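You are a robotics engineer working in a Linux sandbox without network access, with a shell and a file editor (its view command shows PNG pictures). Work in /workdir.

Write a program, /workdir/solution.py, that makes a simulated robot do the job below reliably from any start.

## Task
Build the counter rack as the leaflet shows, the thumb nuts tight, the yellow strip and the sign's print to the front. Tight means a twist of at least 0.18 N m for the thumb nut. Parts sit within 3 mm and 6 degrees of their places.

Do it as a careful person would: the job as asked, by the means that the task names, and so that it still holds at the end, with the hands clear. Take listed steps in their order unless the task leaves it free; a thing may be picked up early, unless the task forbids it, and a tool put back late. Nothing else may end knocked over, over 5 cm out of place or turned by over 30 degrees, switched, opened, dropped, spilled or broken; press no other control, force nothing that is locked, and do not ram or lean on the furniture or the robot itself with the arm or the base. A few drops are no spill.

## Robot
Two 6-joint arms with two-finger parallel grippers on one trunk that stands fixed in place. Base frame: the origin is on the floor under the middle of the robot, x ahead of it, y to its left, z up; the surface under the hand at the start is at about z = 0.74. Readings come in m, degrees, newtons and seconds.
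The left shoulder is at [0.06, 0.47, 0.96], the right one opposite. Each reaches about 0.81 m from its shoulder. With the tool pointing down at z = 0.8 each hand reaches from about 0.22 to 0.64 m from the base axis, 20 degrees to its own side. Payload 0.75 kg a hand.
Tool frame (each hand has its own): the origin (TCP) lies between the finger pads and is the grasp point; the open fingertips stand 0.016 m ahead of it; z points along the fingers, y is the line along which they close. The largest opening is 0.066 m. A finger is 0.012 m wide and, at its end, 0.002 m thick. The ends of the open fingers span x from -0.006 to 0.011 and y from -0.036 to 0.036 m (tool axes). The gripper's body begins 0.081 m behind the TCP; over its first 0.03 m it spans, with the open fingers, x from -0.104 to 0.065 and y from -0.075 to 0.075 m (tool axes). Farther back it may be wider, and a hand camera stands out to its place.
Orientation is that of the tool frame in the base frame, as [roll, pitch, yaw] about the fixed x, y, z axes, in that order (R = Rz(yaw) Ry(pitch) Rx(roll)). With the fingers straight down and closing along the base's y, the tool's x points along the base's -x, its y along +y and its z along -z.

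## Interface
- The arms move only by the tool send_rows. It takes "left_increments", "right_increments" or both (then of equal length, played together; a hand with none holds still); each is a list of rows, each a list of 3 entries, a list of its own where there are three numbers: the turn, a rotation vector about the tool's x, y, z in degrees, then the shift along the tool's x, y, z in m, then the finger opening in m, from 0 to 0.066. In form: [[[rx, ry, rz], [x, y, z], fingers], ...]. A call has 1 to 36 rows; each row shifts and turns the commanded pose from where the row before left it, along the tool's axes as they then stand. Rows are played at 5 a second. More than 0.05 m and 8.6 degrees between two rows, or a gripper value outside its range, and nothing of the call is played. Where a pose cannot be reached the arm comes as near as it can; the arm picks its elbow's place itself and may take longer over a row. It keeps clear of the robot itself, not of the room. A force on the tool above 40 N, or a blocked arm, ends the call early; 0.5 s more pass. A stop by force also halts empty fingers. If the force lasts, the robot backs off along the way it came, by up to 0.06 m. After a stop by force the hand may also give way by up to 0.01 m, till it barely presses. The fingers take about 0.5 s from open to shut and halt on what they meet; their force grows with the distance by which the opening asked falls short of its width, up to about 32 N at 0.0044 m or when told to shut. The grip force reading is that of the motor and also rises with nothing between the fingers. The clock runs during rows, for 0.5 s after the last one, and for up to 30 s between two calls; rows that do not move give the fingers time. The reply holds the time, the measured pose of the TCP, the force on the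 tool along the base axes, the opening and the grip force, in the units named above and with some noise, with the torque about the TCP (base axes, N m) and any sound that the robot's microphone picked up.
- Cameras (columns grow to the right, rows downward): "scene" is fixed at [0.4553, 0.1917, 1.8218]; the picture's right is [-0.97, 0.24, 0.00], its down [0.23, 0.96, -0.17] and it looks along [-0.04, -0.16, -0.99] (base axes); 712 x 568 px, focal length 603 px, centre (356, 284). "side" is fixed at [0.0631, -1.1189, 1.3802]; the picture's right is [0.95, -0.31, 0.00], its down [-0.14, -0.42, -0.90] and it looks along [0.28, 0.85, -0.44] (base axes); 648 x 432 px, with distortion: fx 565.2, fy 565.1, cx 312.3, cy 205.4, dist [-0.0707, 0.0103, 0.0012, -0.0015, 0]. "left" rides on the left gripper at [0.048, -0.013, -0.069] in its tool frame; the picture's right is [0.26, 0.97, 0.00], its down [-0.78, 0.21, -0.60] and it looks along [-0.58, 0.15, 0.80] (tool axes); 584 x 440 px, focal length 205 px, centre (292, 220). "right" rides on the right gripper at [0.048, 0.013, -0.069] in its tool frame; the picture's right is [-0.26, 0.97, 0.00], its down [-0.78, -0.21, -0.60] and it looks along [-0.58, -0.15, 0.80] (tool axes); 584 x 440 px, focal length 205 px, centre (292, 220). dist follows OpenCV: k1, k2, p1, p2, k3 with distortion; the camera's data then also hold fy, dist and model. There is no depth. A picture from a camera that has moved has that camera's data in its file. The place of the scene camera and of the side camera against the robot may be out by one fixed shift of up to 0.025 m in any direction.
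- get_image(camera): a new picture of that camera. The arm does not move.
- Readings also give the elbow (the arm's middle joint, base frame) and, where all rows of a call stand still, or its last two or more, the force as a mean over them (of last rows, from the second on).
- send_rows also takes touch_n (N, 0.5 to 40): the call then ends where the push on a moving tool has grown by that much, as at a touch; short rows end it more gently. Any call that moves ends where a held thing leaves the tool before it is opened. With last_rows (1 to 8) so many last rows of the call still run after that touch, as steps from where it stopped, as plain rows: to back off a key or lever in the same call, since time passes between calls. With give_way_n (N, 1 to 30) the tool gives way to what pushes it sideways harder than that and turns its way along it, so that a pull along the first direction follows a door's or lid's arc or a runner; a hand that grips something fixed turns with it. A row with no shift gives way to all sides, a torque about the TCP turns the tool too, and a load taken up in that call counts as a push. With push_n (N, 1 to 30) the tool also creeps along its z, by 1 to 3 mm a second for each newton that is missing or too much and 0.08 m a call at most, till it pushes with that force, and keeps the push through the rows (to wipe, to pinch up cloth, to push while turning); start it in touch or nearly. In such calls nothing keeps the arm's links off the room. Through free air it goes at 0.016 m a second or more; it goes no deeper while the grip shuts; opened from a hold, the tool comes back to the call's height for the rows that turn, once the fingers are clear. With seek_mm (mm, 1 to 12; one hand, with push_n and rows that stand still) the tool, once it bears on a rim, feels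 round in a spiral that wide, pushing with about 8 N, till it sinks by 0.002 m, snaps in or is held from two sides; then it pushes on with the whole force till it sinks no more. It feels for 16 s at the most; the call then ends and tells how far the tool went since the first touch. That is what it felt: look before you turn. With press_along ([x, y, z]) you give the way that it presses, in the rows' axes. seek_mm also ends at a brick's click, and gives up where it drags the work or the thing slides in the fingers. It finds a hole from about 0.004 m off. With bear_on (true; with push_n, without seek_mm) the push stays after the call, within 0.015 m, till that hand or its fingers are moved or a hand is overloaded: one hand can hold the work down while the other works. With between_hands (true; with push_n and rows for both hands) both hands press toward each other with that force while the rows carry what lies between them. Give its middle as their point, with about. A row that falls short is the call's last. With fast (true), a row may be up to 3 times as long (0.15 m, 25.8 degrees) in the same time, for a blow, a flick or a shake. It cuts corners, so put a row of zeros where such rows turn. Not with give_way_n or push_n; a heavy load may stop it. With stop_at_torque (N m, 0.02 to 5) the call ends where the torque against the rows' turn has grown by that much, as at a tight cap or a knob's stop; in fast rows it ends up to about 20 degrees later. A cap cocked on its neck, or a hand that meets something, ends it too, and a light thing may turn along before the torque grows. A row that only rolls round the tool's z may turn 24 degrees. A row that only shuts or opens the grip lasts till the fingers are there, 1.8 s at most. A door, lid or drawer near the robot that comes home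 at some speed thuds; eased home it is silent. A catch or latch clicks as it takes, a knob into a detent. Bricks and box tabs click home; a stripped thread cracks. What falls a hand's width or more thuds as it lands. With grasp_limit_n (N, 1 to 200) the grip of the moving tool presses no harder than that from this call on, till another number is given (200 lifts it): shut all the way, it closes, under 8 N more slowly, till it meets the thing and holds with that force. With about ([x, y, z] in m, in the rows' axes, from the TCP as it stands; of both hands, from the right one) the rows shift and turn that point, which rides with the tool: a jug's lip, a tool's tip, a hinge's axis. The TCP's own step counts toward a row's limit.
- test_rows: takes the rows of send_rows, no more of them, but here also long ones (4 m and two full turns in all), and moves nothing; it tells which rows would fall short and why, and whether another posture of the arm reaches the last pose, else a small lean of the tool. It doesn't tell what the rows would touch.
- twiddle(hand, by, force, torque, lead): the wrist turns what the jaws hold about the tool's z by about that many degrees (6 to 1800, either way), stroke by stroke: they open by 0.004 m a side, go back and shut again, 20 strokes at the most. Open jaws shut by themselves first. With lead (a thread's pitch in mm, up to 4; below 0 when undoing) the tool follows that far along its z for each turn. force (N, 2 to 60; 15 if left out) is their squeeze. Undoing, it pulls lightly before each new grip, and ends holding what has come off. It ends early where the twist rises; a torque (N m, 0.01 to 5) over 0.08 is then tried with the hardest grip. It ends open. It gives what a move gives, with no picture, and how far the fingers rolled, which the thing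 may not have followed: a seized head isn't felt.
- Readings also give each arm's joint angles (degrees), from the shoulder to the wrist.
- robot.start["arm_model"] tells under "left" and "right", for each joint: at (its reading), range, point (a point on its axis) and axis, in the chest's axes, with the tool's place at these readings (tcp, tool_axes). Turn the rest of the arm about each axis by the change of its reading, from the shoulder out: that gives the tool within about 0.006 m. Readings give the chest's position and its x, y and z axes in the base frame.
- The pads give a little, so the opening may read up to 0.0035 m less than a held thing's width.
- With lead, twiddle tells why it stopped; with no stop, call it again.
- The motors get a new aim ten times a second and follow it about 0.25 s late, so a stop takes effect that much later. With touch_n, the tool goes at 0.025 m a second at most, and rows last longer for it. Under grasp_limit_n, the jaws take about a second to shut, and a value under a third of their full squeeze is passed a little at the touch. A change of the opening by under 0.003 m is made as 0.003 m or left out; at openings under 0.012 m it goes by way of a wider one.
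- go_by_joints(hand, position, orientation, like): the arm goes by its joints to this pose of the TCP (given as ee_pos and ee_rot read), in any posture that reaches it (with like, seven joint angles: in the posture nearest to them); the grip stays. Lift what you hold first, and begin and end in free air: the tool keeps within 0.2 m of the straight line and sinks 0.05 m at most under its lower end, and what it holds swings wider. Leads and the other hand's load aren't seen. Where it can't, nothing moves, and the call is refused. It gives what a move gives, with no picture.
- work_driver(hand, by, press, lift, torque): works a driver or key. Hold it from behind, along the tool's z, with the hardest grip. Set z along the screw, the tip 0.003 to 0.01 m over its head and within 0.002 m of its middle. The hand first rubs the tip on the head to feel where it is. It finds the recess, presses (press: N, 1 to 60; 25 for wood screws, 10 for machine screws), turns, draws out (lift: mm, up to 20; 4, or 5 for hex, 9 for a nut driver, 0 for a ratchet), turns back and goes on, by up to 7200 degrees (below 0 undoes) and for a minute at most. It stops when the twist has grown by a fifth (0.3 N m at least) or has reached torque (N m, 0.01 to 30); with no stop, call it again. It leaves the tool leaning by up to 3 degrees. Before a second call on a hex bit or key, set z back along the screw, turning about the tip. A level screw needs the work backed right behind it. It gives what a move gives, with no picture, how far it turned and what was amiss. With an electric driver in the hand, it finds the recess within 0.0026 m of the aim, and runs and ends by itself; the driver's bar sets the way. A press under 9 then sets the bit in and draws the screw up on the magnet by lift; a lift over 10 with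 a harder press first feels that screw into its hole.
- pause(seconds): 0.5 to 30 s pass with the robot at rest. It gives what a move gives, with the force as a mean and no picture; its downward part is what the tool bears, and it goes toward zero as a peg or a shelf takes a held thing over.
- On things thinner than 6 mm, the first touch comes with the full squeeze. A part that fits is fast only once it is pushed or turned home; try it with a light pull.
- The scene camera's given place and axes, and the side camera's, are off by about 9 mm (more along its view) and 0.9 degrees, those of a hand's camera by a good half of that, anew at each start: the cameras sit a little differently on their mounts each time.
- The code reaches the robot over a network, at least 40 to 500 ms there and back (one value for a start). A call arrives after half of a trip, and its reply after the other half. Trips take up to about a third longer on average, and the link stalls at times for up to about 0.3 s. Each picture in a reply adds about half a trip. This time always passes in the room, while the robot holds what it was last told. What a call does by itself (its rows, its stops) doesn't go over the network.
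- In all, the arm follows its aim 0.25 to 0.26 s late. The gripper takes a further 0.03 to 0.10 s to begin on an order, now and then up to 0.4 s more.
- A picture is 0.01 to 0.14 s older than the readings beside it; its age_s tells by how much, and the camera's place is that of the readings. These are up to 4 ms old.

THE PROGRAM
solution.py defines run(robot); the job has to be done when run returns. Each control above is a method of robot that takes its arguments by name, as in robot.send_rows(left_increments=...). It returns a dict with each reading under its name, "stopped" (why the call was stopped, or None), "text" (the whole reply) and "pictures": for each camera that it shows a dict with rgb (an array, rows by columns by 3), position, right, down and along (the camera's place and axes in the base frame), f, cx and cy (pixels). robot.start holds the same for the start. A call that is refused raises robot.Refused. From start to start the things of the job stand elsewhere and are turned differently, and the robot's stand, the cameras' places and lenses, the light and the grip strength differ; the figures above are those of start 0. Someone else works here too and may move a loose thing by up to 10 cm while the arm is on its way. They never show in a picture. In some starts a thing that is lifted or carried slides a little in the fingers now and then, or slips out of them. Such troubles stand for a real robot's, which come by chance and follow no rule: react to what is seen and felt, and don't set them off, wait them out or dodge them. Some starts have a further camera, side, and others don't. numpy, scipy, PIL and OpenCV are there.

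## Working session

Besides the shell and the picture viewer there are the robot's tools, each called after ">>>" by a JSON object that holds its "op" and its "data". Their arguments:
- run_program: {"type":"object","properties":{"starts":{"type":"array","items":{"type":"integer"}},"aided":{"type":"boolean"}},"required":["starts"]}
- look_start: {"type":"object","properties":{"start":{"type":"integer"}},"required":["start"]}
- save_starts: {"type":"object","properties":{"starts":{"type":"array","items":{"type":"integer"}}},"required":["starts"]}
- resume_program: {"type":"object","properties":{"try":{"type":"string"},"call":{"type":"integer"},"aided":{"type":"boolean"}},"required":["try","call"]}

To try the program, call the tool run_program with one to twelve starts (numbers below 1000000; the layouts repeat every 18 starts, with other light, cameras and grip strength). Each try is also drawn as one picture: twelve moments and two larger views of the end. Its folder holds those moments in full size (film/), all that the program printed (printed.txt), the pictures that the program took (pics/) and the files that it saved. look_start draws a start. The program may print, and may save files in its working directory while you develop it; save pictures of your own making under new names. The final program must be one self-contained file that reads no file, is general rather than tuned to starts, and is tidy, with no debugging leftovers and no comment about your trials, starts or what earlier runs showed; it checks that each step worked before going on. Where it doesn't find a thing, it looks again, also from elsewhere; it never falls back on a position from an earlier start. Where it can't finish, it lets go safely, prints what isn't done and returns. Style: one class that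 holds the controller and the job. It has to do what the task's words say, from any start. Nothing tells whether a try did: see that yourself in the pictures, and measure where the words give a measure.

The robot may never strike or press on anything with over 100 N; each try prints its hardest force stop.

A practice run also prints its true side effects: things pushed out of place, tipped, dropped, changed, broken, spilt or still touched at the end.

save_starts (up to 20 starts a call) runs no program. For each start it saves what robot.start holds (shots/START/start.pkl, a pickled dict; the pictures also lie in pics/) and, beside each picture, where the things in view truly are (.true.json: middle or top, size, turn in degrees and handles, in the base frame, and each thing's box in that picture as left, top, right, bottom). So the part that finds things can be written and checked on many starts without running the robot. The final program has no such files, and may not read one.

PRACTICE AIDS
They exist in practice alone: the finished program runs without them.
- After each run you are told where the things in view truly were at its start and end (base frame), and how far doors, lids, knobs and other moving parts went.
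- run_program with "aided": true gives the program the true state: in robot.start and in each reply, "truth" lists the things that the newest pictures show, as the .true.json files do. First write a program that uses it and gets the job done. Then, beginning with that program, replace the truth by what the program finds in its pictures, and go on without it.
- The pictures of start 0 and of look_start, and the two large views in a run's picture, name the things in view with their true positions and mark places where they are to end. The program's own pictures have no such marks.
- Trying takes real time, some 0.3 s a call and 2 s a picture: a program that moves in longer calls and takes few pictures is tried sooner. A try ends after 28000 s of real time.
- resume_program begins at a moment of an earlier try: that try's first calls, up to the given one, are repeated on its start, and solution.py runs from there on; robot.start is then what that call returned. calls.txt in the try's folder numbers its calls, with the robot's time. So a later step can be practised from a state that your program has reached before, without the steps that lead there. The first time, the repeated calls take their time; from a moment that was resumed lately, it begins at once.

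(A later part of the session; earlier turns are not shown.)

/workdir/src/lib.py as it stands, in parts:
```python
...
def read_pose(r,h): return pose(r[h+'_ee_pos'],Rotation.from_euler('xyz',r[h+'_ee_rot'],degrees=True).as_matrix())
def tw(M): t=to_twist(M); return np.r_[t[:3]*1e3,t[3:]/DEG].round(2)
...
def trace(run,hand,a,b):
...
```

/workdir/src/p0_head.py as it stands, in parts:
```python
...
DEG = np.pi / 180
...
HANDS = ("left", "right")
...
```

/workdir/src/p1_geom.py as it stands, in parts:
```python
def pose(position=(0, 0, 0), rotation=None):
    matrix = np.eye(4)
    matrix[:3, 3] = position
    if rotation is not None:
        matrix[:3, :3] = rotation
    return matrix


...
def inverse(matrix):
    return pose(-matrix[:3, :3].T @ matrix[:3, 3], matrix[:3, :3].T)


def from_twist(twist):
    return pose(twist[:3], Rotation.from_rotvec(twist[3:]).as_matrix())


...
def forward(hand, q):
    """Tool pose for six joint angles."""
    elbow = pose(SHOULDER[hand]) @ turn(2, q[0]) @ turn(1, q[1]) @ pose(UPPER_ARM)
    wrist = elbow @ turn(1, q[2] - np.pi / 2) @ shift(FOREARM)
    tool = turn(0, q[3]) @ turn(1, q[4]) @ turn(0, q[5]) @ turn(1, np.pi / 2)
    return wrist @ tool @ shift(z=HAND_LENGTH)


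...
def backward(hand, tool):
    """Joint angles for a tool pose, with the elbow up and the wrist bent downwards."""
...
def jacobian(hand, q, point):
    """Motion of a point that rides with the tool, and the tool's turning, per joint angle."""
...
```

>>> {"op": "run_program", "data": {"starts": [16,10], "aided": true}}

```text
start 16: the program ran to its end; ended at 305 s after 186 calls; force stops 0; side effects: none; picture: runs/008_start16/film.png
truly, at the start (base frame, m): rack base middle [0.488, 0.03, 0.759], turned -90.0 degrees; top pan middle [0.401, 0.394, 0.751], turned -91.0 degrees; rack post middle [0.533, -0.171, 0.819], turned -90.0 degrees; rack post middle [0.533, -0.227, 0.819], turned -90.0 degrees; rack post middle [0.533, -0.283, 0.819], turned -90.0 degrees; rack post middle [0.533, -0.339, 0.819], turned -90.0 degrees; wire guard middle [0.555, 0.31, 0.779], turned -90.0 degrees; price sign middle [0.608, 0.31, 0.787], turned -90.0 degrees; thumb nut middle [0.448, -0.171, 0.765], turned 90.0 degrees; thumb nut middle [0.459, -0.217, 0.765], turned -172.0 degrees; thumb nut middle [0.457, -0.284, 0.765], turned 144.0 degrees; thumb nut middle [0.448, -0.339, 0.765], turned 90.0 degrees; sign board middle [0.58, 0.31, 0.757], turned -90.0 degrees; post board middle [0.488, -0.255, 0.752], turned -90.0 degrees
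truly, at the end (base frame, m): rack base middle [0.488, 0.03, 0.759], turned -90.0 degrees; top pan middle [0.401, 0.394, 0.751], turned -91.0 degrees; rack post middle [0.533, -0.171, 0.819], turned -90.0 degrees; rack post middle [0.533, -0.227, 0.819], turned -90.0 degrees; rack post middle [0.533, -0.283, 0.819], turned -90.0 degrees; rack post middle [0.533, -0.339, 0.819], turned -90.0 degrees; wire guard middle [0.555, 0.31, 0.779], turned -90.0 degrees; price sign middle [0.608, 0.31, 0.787], turned -90.0 degrees; thumb nut middle [0.448, -0.171, 0.765], turned 90.0 degrees; thumb nut middle [0.459, -0.217, 0.765], turned -172.0 degrees; thumb nut middle [0.457, -0.284, 0.765], turned 144.0 degrees; thumb nut middle [0.448, -0.339, 0.765], turned 90.0 degrees; post board middle [0.488, -0.255, 0.752], turned -90.0 degrees; sign board middle [0.58, 0.31, 0.757], turned -90.0 degrees
real 285 cpu 1 calls 186

start 10: the program ran to its end; ended at 318 s after 186 calls; force stops 0; side effects: none; picture: runs/008_start10/film.png
truly, at the start (base frame, m): rack base middle [0.538, 0.08, 0.759], turned -90.0 degrees; top pan middle [0.454, 0.426, 0.751], turned -85.0 degrees; rack post middle [0.583, -0.121, 0.819], turned -90.0 degrees; rack post middle [0.583, -0.177, 0.819], turned -90.0 degrees; rack post middle [0.583, -0.233, 0.819], turned -90.0 degrees; rack post middle [0.583, -0.289, 0.819], turned -90.0 degrees; wire guard middle [0.605, 0.385, 0.779], turned -91.0 degrees; price sign middle [0.658, 0.384, 0.787], turned -91.0 degrees; thumb nut middle [0.509, -0.125, 0.765], turned -80.0 degrees; thumb nut middle [0.498, -0.177, 0.765], turned 90.0 degrees; thumb nut middle [0.498, -0.233, 0.765], turned 90.0 degrees; thumb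 nut middle [0.498, -0.289, 0.765], turned 90.0 degrees
truly, at the end (base frame, m): rack base middle [0.538, 0.08, 0.759], turned -90.0 degrees; top pan middle [0.454, 0.426, 0.751], turned -85.0 degrees; rack post middle [0.583, -0.121, 0.819], turned -90.0 degrees; rack post middle [0.583, -0.177, 0.819], turned -90.0 degrees; rack post middle [0.583, -0.233, 0.819], turned -90.0 degrees; rack post middle [0.583, -0.289, 0.819], turned -90.0 degrees; wire guard middle [0.605, 0.385, 0.779], turned -91.0 degrees; price sign middle [0.658, 0.384, 0.787], turned -91.0 degrees; thumb nut middle [0.509, -0.125, 0.765], turned -80.0 degrees; thumb nut middle [0.498, -0.177, 0.765], turned 90.0 degrees; thumb nut middle [0.498, -0.233, 0.765], turned 90.0 degrees; thumb nut middle [0.498, -0.289, 0.765], turned 90.0 degrees; post board middle [0.538, -0.205, 0.752], turned -90.0 degrees; sign board middle [0.63, 0.384, 0.757], turned -91.0 degrees
real 300 cpu 1 calls 186
```

```bash
cd /workdir/src; cat > an1.py <<'E'
exec(open('lib.py').read())
import matplotlib; matplotlib.use('Agg')
E
python3 - <<'E'
exec(open('/workdir/src/lib.py').read())
np.set_printoptions(precision=2,floatmode='fixed',sign=' ')
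for run in('008_start16','008_start10'):
    O=pickle.load(open(f'/workdir/runs/{run}/id.pkl','rb'))
    groups=[]
    for t,d,_ in O:
        if not groups or groups[-1][0]!=t: groups.append((t,[]))
        groups[-1][1].append(d)
    for h in HANDS:
        print(run,h)
        for i,(t,G) in enumerate(groups):
            L=np.array([g[h][0]-g[h][1] for g in G])/DEG
            if t.endswith('wait'):
                if t=='midwait': print('   creep',(G[0][h][1]-groups[i-1][1][-1][h][1])/DEG)
            elif t.startswith('ramp'):
                if h=='left' and run=='008_start16':
                    Qs=np.array([g[h][1] for g in G])/DEG
                    for j in(0,1,2,4): print('  ',t,j,' '.join('%d'%round(x*100) for x in np.diff(Qs[:,j])))
            else:
                J=jacobian(h,G[0][h][1],forward(h,G[0][h][1])[:3,3])[:3]; P=(L-L.mean(0))*DEG@J.T*1e3
                print('  %-7s'%t,L.mean(0)[:5],L.std(0)[:5],'xy %.1f z %.1f'%(np.sqrt((P[:,:2]**2).sum(1).mean()),P[:,2].std()))
E
```

```text
008_start16 left
  slow    [ 0.17 -0.59  0.02  0.15 -0.11] [ 0.06  0.18  0.17  0.11  0.16] xy 0.5 z 1.1
  mid     [ 0.10 -0.72  0.17  0.19 -0.24] [ 0.07  0.21  0.32  0.09  0.21] xy 0.7 z 1.4
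   creep [ 0.03 -0.01  0.11  0.00 -0.10  0.03]
  fast    [ 0.10 -0.95  0.77  0.24 -0.58] [ 0.05  0.13  0.26  0.10  0.19] xy 0.7 z 1.4
  short   [ 0.13 -0.72  0.34  0.20 -0.29] [ 0.03  0.09  0.25  0.08  0.14] xy 0.5 z 0.8
   ramp 0 15 11 6 5 5 13 1 6 8 14 1 10 6 10 6 0 10 1 7 3 13 9
   ramp 1 14 -6 29 3 1 -4 32 -1 -5 13 20 19 -1 -4 7 5 -6 34 3 -3 5 11
   ramp 2 -10 53 5 -2 1 31 -20 3 15 6 14 -28 10 38 -1 23 29 -26 -6 15 8 17
   ramp 4 -4 -38 20 -1 -16 -36 41 -3 -23 -20 19 17 -9 -52 -7 -19 -32 53 3 -34 -13 -7
   rampb 0 -3 -2 -1 -19 -5 -10 2 -4 -9 -4 -20 1 -16 -1 -12 1 -1 0 -21 1 -4 -5
   rampb 1 -10 3 -5 -3 0 0 -32 3 -25 -13 -8 -4 -13 0 -2 -47 -1 -10 6 -2 -32 -3
   rampb 2 4 -18 -38 -5 -31 -29 3 -11 40 -11 8 -17 18 -8 -14 15 -6 17 -25 -6 11 1
   rampb 4 7 16 21 8 31 20 -20 8 -24 10 1 17 -14 17 15 -22 7 -6 32 4 -28 2
  degauss [-0.10 -1.71 -0.32  0.10  0.22] [ 0.06  0.22  0.37  0.08  0.15] xy 1.1 z 1.4
  slow    [-0.00 -0.21 -0.15  0.27  0.09] [ 0.07  0.12  0.09  0.12  0.12] xy 0.4 z 0.8
  mid     [ 0.09 -0.03 -0.32  0.31  0.27] [ 0.09  0.11  0.12  0.14  0.08] xy 0.7 z 0.5
   creep [ 0.02  0.09  0.02 -0.05 -0.02 -0.07]
  fast    [ 0.12 -0.10 -0.27  0.33  0.18] [ 0.08  0.10  0.12  0.07  0.14] xy 0.6 z 0.3
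  short   [ 0.14  0.01 -0.27  0.37  0.16] [ 0.07  0.07  0.11  0.08  0.13] xy 0.5 z 0.3
008_start16 right
  slow    [ 0.17 -0.37 -0.28  0.15  0.18] [ 0.08  0.18  0.13  0.06  0.15] xy 0.9 z 1.5
  mid     [ 0.26 -0.37 -0.23  0.18  0.21] [ 0.08  0.11  0.23  0.09  0.20] xy 0.6 z 0.4
   creep [ 0.05  0.03  0.12 -0.05 -0.02  0.05]
  fast    [ 0.30 -0.61  0.13  0.21  0.07] [ 0.05  0.12  0.18  0.07  0.18] xy 0.6 z 0.8
  short   [ 0.34 -0.73  0.34  0.21 -0.02] [ 0.04  0.15  0.28  0.08  0.24] xy 0.6 z 0.6
  degauss [ 0.14 -1.87 -0.11  0.10  0.11] [ 0.06  0.20  0.29  0.06  0.18] xy 0.8 z 1.5
  slow    [ 0.14 -0.46  0.26  0.33  0.00] [ 0.05  0.09  0.15  0.10  0.20] xy 0.5 z 0.5
  mid     [ 0.20 -0.35  0.21  0.28 -0.06] [ 0.04  0.12  0.12  0.08  0.09] xy 0.5 z 0.5
   creep [ 0.06  0.03  0.19 -0.05 -0.08  0.08]
  fast    [ 0.19 -0.40  0.24  0.35 -0.16] [ 0.02  0.15  0.22  0.08  0.20] xy 0.5 z 0.2
  short   [ 0.23 -0.48  0.31  0.22 -0.24] [ 0.06  0.05  0.11  0.04  0.11] xy 0.5 z 0.4
008_start10 left
  slow    [ 0.13 -0.48 -0.27  0.11  0.09] [ 0.05  0.13  0.22  0.11  0.17] xy 0.5 z 1.0
  mid     [ 0.08 -0.63  0.07  0.17 -0.09] [ 0.05  0.09  0.14  0.08  0.08] xy 0.5 z 0.7
   creep [ 0.04  0.11 -0.10 -0.04  0.08  0.04]
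  fast    [ 0.09 -0.70  0.37  0.18 -0.22] [ 0.03  0.20  0.32  0.07  0.20] xy 0.5 z 0.7
  short   [ 0.14 -0.81  0.34  0.10 -0.30] [ 0.06  0.16  0.21  0.08  0.18] xy 0.7 z 1.3
  degauss [-0.12 -1.71 -0.24  0.11  0.14] [ 0.06  0.18  0.23  0.07  0.12] xy 0.7 z 1.5
  slow    [-0.03 -0.18 -0.28  0.17  0.30] [ 0.09  0.07  0.12  0.15  0.13] xy 0.8 z 0.3
  mid     [ 0.08 -0.06 -0.38  0.27  0.35] [ 0.05  0.06  0.10  0.09  0.11] xy 0.4 z 0.6
   creep [ 0.10  0.15  0.01  0.01  0.06  0.10]
  fast    [ 0.13 -0.07 -0.31  0.19  0.23] [ 0.07  0.08  0.11  0.10  0.07] xy 0.5 z 0.3
  short   [ 0.08 -0.01 -0.39  0.31  0.23] [ 0.05  0.08  0.12  0.11  0.16] xy 0.5 z 0.3
008_start10 right
  slow    [ 0.13 -0.20 -0.30  0.32  0.18] [ 0.07  0.20  0.35  0.09  0.26] xy 0.6 z 0.5
  mid     [ 0.23 -0.26 -0.16  0.33  0.05] [ 0.04  0.13  0.24  0.07  0.24] xy 0.4 z 0.5
   creep [ 0.01  0.04  0.18  0.04 -0.13  0.01]
  fast    [ 0.23 -0.52  0.29  0.38 -0.17] [ 0.05  0.12  0.24  0.10  0.13] xy 0.7 z 0.9
  short   [ 0.35 -0.52  0.24  0.26 -0.03] [ 0.05  0.15  0.30  0.05  0.25] xy 0.6 z 0.4
  degauss [ 0.11 -1.84 -0.15  0.11  0.08] [ 0.08  0.14  0.20  0.08  0.26] xy 0.9 z 1.2
  slow    [ 0.22 -0.29  0.21  0.27 -0.12] [ 0.04  0.09  0.07  0.13  0.11] xy 0.4 z 0.5
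  mid     [ 0.17 -0.31  0.27  0.33 -0.22] [ 0.05  0.09  0.14  0.11  0.14] xy 0.6 z 0.3
   creep [ 0.03  0.01  0.15  0.05 -0.07  0.02]
  fast    [ 0.18 -0.24  0.18  0.36 -0.26] [ 0.05  0.14  0.15  0.10  0.17] xy 0.5 z 0.3
  short   [ 0.15 -0.25  0.24  0.51 -0.31] [ 0.05  0.07  0.09  0.10  0.15] xy 0.5 z 0.3
```

```bash
cd /workdir/src; python3 - <<'E'
exec(open('/workdir/src/lib.py').read())
np.set_printoptions(precision=2,floatmode='fixed',sign=' ')
SG={'left':np.array([-1,1,1,-1,1,-1]),'right':np.ones(6)}
run='008_start16'
C=pickle.load(open(f'/workdir/runs/{run}/calls.pkl','rb'))
qr=lambda r,h:np.array(r[h+'_joint angles'])[[0,1,3,4,5,6]]*SG[h]
h='left'; T=trace(run,h,66,91)
Qs=np.array([qr(t[3],h) for t in T])
for j in(0,1,2,3,4): print(j,' '.join('%d'%round(x*10) for x in np.diff(Qs[:,j])))
D=np.array([tw(read_pose(r,h)@inverse(forward(h,qr(r,h)*DEG)))[3:].tolist()+((read_pose(r,h)[:3,3]-forward(h,qr(r,h)*DEG)[:3,3])*1e3).tolist() for n,nm,kw,r in C if nm=='send_rows']); print('pose-joints',D.mean(0),D.std(0))
# idle arm noise
C2=pickle.load(open('/workdir/runs/007_start16/calls.pkl','rb'))
R=[r for n,nm,kw,r in C2 if nm=='send_rows' and 26<n<49]
for k in('right_ee_pos','right_ee_rot','right_joint angles'):
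    A=np.array([r[k] for r in R]); A=np.unwrap(A,period=360,axis=0); print(k,np.diff(A,axis=0).std(0)/1.41*(1e3 if 'pos' in k else 1))
def track(h,rr,rt):
    cmd=None; out=[]
    for n,name,kw,r in C:
        if name=='go_by_joints' and kw['hand']==h: cmd=pose(kw['position'],Rotation.from_euler('xyz',kw['orientation'],degrees=True).as_matrix())
        if name=='send_rows' and h+'_increments' in kw and cmd is not None:
            for w,t,g in kw[h+'_increments']: cmd=cmd@from_twist(np.r_[np.round(t,rt),np.round(w,rr)*DEG])
            out.append((n,backward(h,cmd)/DEG-qr(r,h)))
    return dict(out)
for rr,rt in((9,9),(1,4),(2,4),(9,4),(2,5),(1,9)):
  for h in HANDS:
    L=track(h,rr,rt); print(rr,rt,h,[np.mean([L[n] for n in range(a,a+14,2) if n in L],0)[[0,1,2,4]] for a in(7,22,37,52,128,143,158,173)][::2])
print(C[6][3]['text'][:900])
E
```

```text
0 9 2 0 1 1 0 2 0 0 1 1 1 0 1 1 1 0 1 0 1 0 1 1 -5 -11
1 17 1 0 4 0 0 0 2 1 0 0 3 0 1 0 0 0 0 3 1 0 0 1 1 -18
2 24 1 3 0 0 0 2 0 0 0 3 0 -1 0 3 0 4 1 -1 0 0 1 1 -3 -23
3 11 0 0 2 0 0 0 2 0 0 0 1 0 0 0 5 0 0 2 0 0 0 2 -7 -9
4 -23 -1 -3 2 0 -1 -3 2 0 -1 -3 3 0 0 -5 0 -4 -1 3 1 -2 -2 0 -1 24
pose-joints [ 0.00 -0.05  0.05  0.08 -0.02 -0.03] [ 0.04  0.05  0.05  0.22  0.28  0.33]
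right_ee_pos [ 0.11  0.09  0.07]
right_ee_rot [ 0.02  0.03  0.02]
right_joint angles [ 0.00  0.04  0.00  0.02  0.00  0.02  0.02]
9 9 left [array([ 0.16, -0.61,  0.03, -0.16]), array([ 0.09, -0.93,  0.75, -0.60]), array([ 0.02, -0.24, -0.10,  0.00]), array([ 0.09, -0.07, -0.28,  0.17])]
9 9 right [array([ 0.18, -0.39, -0.22,  0.11]), array([ 0.30, -0.63,  0.13,  0.03]), array([ 0.14, -0.47,  0.29, -0.04]), array([ 0.20, -0.39,  0.25, -0.20])]
1 4 left [array([ 0.14, -0.15, -0.77,  0.52]), array([ 0.44, -0.13, -0.63,  0.53]), array([ 0.15,  0.54, -2.46,  4.02]), array([ 0.10,  0.79, -2.82,  4.63])]
1 4 right [array([ 0.21, -0.40, -0.05, -0.17]), array([ 0.26, -0.84,  0.70, -0.91]), array([-0.24, -0.39,  0.93, -1.66]), array([ 0.12, -0.54,  1.20, -2.21])]
2 4 left [array([ 0.15, -0.45, -0.18, -0.07]), array([ 0.13, -0.48, -0.00, -0.22]), array([ 0.12, -0.22,  0.04, -0.19]), array([ 0.10, -0.17, -0.03, -0.07])]
2 4 right [array([ 0.13, -0.33, -0.24,  0.04]), array([ 0.15, -0.34, -0.27,  0.09]), array([ 0.03, -0.16,  0.03, -0.06]), array([ 0.10, -0.13,  0.02, -0.12])]
9 4 left [array([ 0.15, -0.48, -0.14, -0.12]), array([ 0.11, -0.56,  0.15, -0.37]), array([ 0.02, -0.20,  0.00, -0.13]), array([-0.02, -0.12, -0.11,  0.04])]
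9 4 right [array([ 0.11, -0.33, -0.23,  0.05]), array([ 0.12, -0.31, -0.33,  0.18]), array([-0.08, -0.18,  0.08, -0.12]), array([-0.03, -0.20,  0.14, -0.28])]
2 5 left [array([ 0.17, -0.58, -0.02, -0.11]), array([ 0.13, -0.84,  0.57, -0.42]), array([ 0.14, -0.27, -0.09, -0.01]), array([ 0.21, -0.13, -0.22,  0.08])]
2 5 right [array([ 0.19, -0.40, -0.23,  0.10]), array([ 0.34, -0.65,  0.15, -0.03]), array([ 0.26, -0.43,  0.19,  0.05]), array([ 0.33, -0.29,  0.07, -0.00])]
1 9 left [array([ 0.15, -0.28, -0.60,  0.48]), array([ 0.42, -0.50, -0.02,  0.30]), array([ 0.15,  0.51, -2.55,  4.15]), array([ 0.20,  0.85, -2.99,  4.75])]
1 9 right [array([ 0.28, -0.47, -0.04, -0.12]), array([ 0.44, -1.15,  1.16, -1.05]), array([-0.02, -0.67,  1.13, -1.59]), array([ 0.35, -0.72,  1.30, -2.13])]
t: 11.9
left_ee_pos: [0.5555, 0.2316, 0.9261]
left_ee_rot: [179.8, -0.4, 179.9]
left_wrist_force: [0.6, -0.6, 2.6]
left_wrist_torque: [-0.01, 0.21, 0.02]
left_opening: 0.0659
left_gripper_force: 0.1
left_joint angles: [25.7, 44.2, 0.0, 47.4, 0.1, 89.0, 25.5]
left_elbow: [0.2872, 0.3612, 1.1339]
right_ee_pos: [0.5546, -0.2295, 0.9272]
right_ee_rot: [-179.9, -0.1, 179.8]
right_wrist_force: [-6.9, -4.0, 0.2]
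right_wrist_torque: [0.17, -0.15, 0.01]
right_opening: 0.0659
right_gripper_force: 0.0
right_joint angles: [25.9, 43.8, 0.0, 47.8, 0.0, 88.6, 26.0]
right_elbow: [0.285, -0.36, 1.1352]
left joints allow a turn about the tool's z of: [200.0, -150.0]
right joints allow a turn about the tool's z of: [150.0, -200.0]
chest position: [-0.0001, 0.0001, 0.96]
chest axes: [[1.0, 0.0, 0.0], [0.0, 1.0, 0.0], [0.0, 0.0, 1.0]]
```

```bash
cd /workdir; ls; wc -l src/*; cat src/p0_head.py src/p1_geom.py
```

```text
__pycache__
dev
pics
runs
shots
solution.py
src
start0
tmp
tools_m.py
tools_v.py
    2 src/an1.py
   41 src/f1.py
   25 src/fake.py
   72 src/hook.py
   56 src/lib.py
    3 src/mk.sh
   38 src/p0_head.py
  123 src/p1_geom.py
  232 src/p2_vision.py
  129 src/p3_parts.py
  300 src/p5_control.py
   34 src/x1.py
   29 src/x2.py
 1084 total
"""Builds the counter rack: guard, posts, top pan, thumb nuts and sign, in the leaflet's order.

Poses are 4x4 matrices, lengths metres and angles radians. A part's own frame has x along its
length, y towards its rear and z up, with the origin in the middle of its underside.
"""
from types import SimpleNamespace

import cv2
import numpy as np
from scipy.optimize import least_squares
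from scipy.spatial.transform import Rotation

MM = 1e-3
DEG = np.pi / 180
UP = np.array([0.0, 0.0, 1.0])
TABLE = 0.74

# The arms.
HANDS = ("left", "right")
OTHER = {"left": "right", "right": "left"}
SIDE = {"left": 1, "right": -1}
SHOULDER = {hand: np.array([0.06, 0.47 * SIDE[hand], 0.96]) for hand in HANDS}
UPPER_ARM = np.array([0.05955, 0.0, 0.3])
FOREARM = 0.3
HAND_LENGTH = 0.1997
REACH = 0.592
JOINT_LOW = np.array([-170, -100, 13, -168, 10, -168]) * DEG
JOINT_HIGH = np.array([170, 68, 165, 168, 120, 168]) * DEG
STIFFNESS = np.array([43.0, 106.0, 140.0, 10.0, 37.0, 10.0])
OPEN = 0.066

# Colour contrasts, as weights on the logarithms of red, green and blue.
BRIGHT = np.array([1.0, 1.0, 1.0]) / 3
BLUE = np.array([-1.0, 0.0, 1.0])
RED = np.array([1.0, -1.0, 0.0])
YELLOW = np.array([0.0, 1.0, -1.0])
ANY = np.zeros(3)


def pose(position=(0, 0, 0), rotation=None):
    matrix = np.eye(4)
    matrix[:3, 3] = position
    if rotation is not None:
        matrix[:3, :3] = rotation
    return matrix


def shift(x=0.0, y=0.0, z=0.0):
    return pose((x, y, z))


def turn(axis, angle):
    """Rotation about the x (0), y (1) or z (2) axis."""
    matrix = np.eye(4)
    i, j = (axis + 1) % 3, (axis + 2) % 3
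    matrix[i, i] = matrix[j, j] = np.cos(angle)
    matrix[j, i], matrix[i, j] = np.sin(angle), -np.sin(angle)
    return matrix


def inverse(matrix):
    return pose(-matrix[:3, :3].T @ matrix[:3, 3], matrix[:3, :3].T)


def from_twist(twist):
    return pose(twist[:3], Rotation.from_rotvec(twist[3:]).as_matrix())


def to_twist(matrix):
    return np.r_[matrix[:3, 3], Rotation.from_matrix(matrix[:3, :3]).as_rotvec()]


def apply(matrix, points):
    return np.asarray(points, float) @ matrix[:3, :3].T + matrix[:3, 3]


def norm(vectors):
    return np.linalg.norm(vectors, axis=-1)


def unit(vectors):
    return vectors / (norm(vectors)[..., None] + 1e-12)


def wrap(angle, period=2 * np.pi):
    return (angle + period / 2) % period - period / 2


def heading(vector):
    return np.arctan2(vector[1], vector[0])


def angle_between(a, b):
    return np.arccos(np.clip(unit(a) @ unit(b), -1, 1))


def level(matrix, height=None):
    """The upright pose with the same place and heading."""
    x, y, z = matrix[:3, 3]
    return shift(x, y, z if height is None else height) @ turn(2, heading(matrix[:3, 0]))


def blend(a, b, share):
    return a @ from_twist(share * to_twist(inverse(a) @ b))


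def forward(hand, q):
    """Tool pose for six joint angles."""
    elbow = pose(SHOULDER[hand]) @ turn(2, q[0]) @ turn(1, q[1]) @ pose(UPPER_ARM)
    wrist = elbow @ turn(1, q[2] - np.pi / 2) @ shift(FOREARM)
    tool = turn(0, q[3]) @ turn(1, q[4]) @ turn(0, q[5]) @ turn(1, np.pi / 2)
    return wrist @ tool @ shift(z=HAND_LENGTH)


def to_wrist(hand, tool):
    """Vector from the shoulder to the wrist."""
    return tool[:3, 3] - HAND_LENGTH * tool[:3, 2] - SHOULDER[hand]


def backward(hand, tool):
    """Joint angles for a tool pose, with the elbow up and the wrist bent downwards."""
    wrist, upper = to_wrist(hand, tool), norm(UPPER_ARM)
    crank = np.arctan2(UPPER_ARM[0], UPPER_ARM[2])
    bend = np.arccos(np.clip((wrist @ wrist - upper ** 2 - FOREARM ** 2) / (2 * upper * FOREARM), -1, 1))
    waist, elbow = heading(wrist), bend + crank
    shoulder = (np.arctan2(norm(wrist[:2]), wrist[2]) - crank
                - np.arctan2(FOREARM * np.sin(bend), upper + FOREARM * np.cos(bend)))
    rest = inverse(turn(2, waist) @ turn(1, shoulder + elbow - np.pi / 2)) @ tool @ turn(1, -np.pi / 2)
    return np.array([waist, shoulder, elbow, np.arctan2(rest[1, 0], -rest[2, 0]),
                     np.arccos(np.clip(rest[0, 0], -1, 1)), np.arctan2(rest[0, 1], rest[0, 2])])


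def reachable(hand, tool, reach=REACH):
    q = backward(hand, tool)
    return norm(to_wrist(hand, tool)) <= reach and (q > JOINT_LOW).all() and (q < JOINT_HIGH).all()


def jacobian(hand, q, point):
    """Motion of a point that rides with the tool, and the tool's turning, per joint angle."""
    tool = forward(hand, q)
    columns = []
    for step in np.eye(6) * 1e-6:
        moved = forward(hand, q + step) @ inverse(tool)
        columns.append(np.r_[apply(moved, point) - point, to_twist(moved)[3:]] / 1e-6)
    return np.array(columns).T


def lag(q, way):
    """How far each joint's aim has to lead for the joint to move forwards (1) or backwards (-1)."""
    lean = q[1] / DEG
    ahead = np.array([0.16, -0.007 * lean, 0.25, 0.22, 0.3, 0.18])
    behind = np.array([-0.19, -1.85 - 0.027 * lean, -0.85, -0.12, -0.38, -0.18])
    return ((ahead + behind) / 2 + way * (ahead - behind) / 2) * DEG


def pointing(hand, position, yaw, tilt=0.0):
    """Tool pose with the fingers down, its x at this heading, then tilted away from the shoulder."""
    outward = heading(np.asarray(position) - SHOULDER[hand])
    lean = turn(2, outward) @ turn(1, -tilt) @ turn(2, -outward)
    return pose(position) @ lean @ turn(2, yaw) @ turn(0, np.pi)
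```

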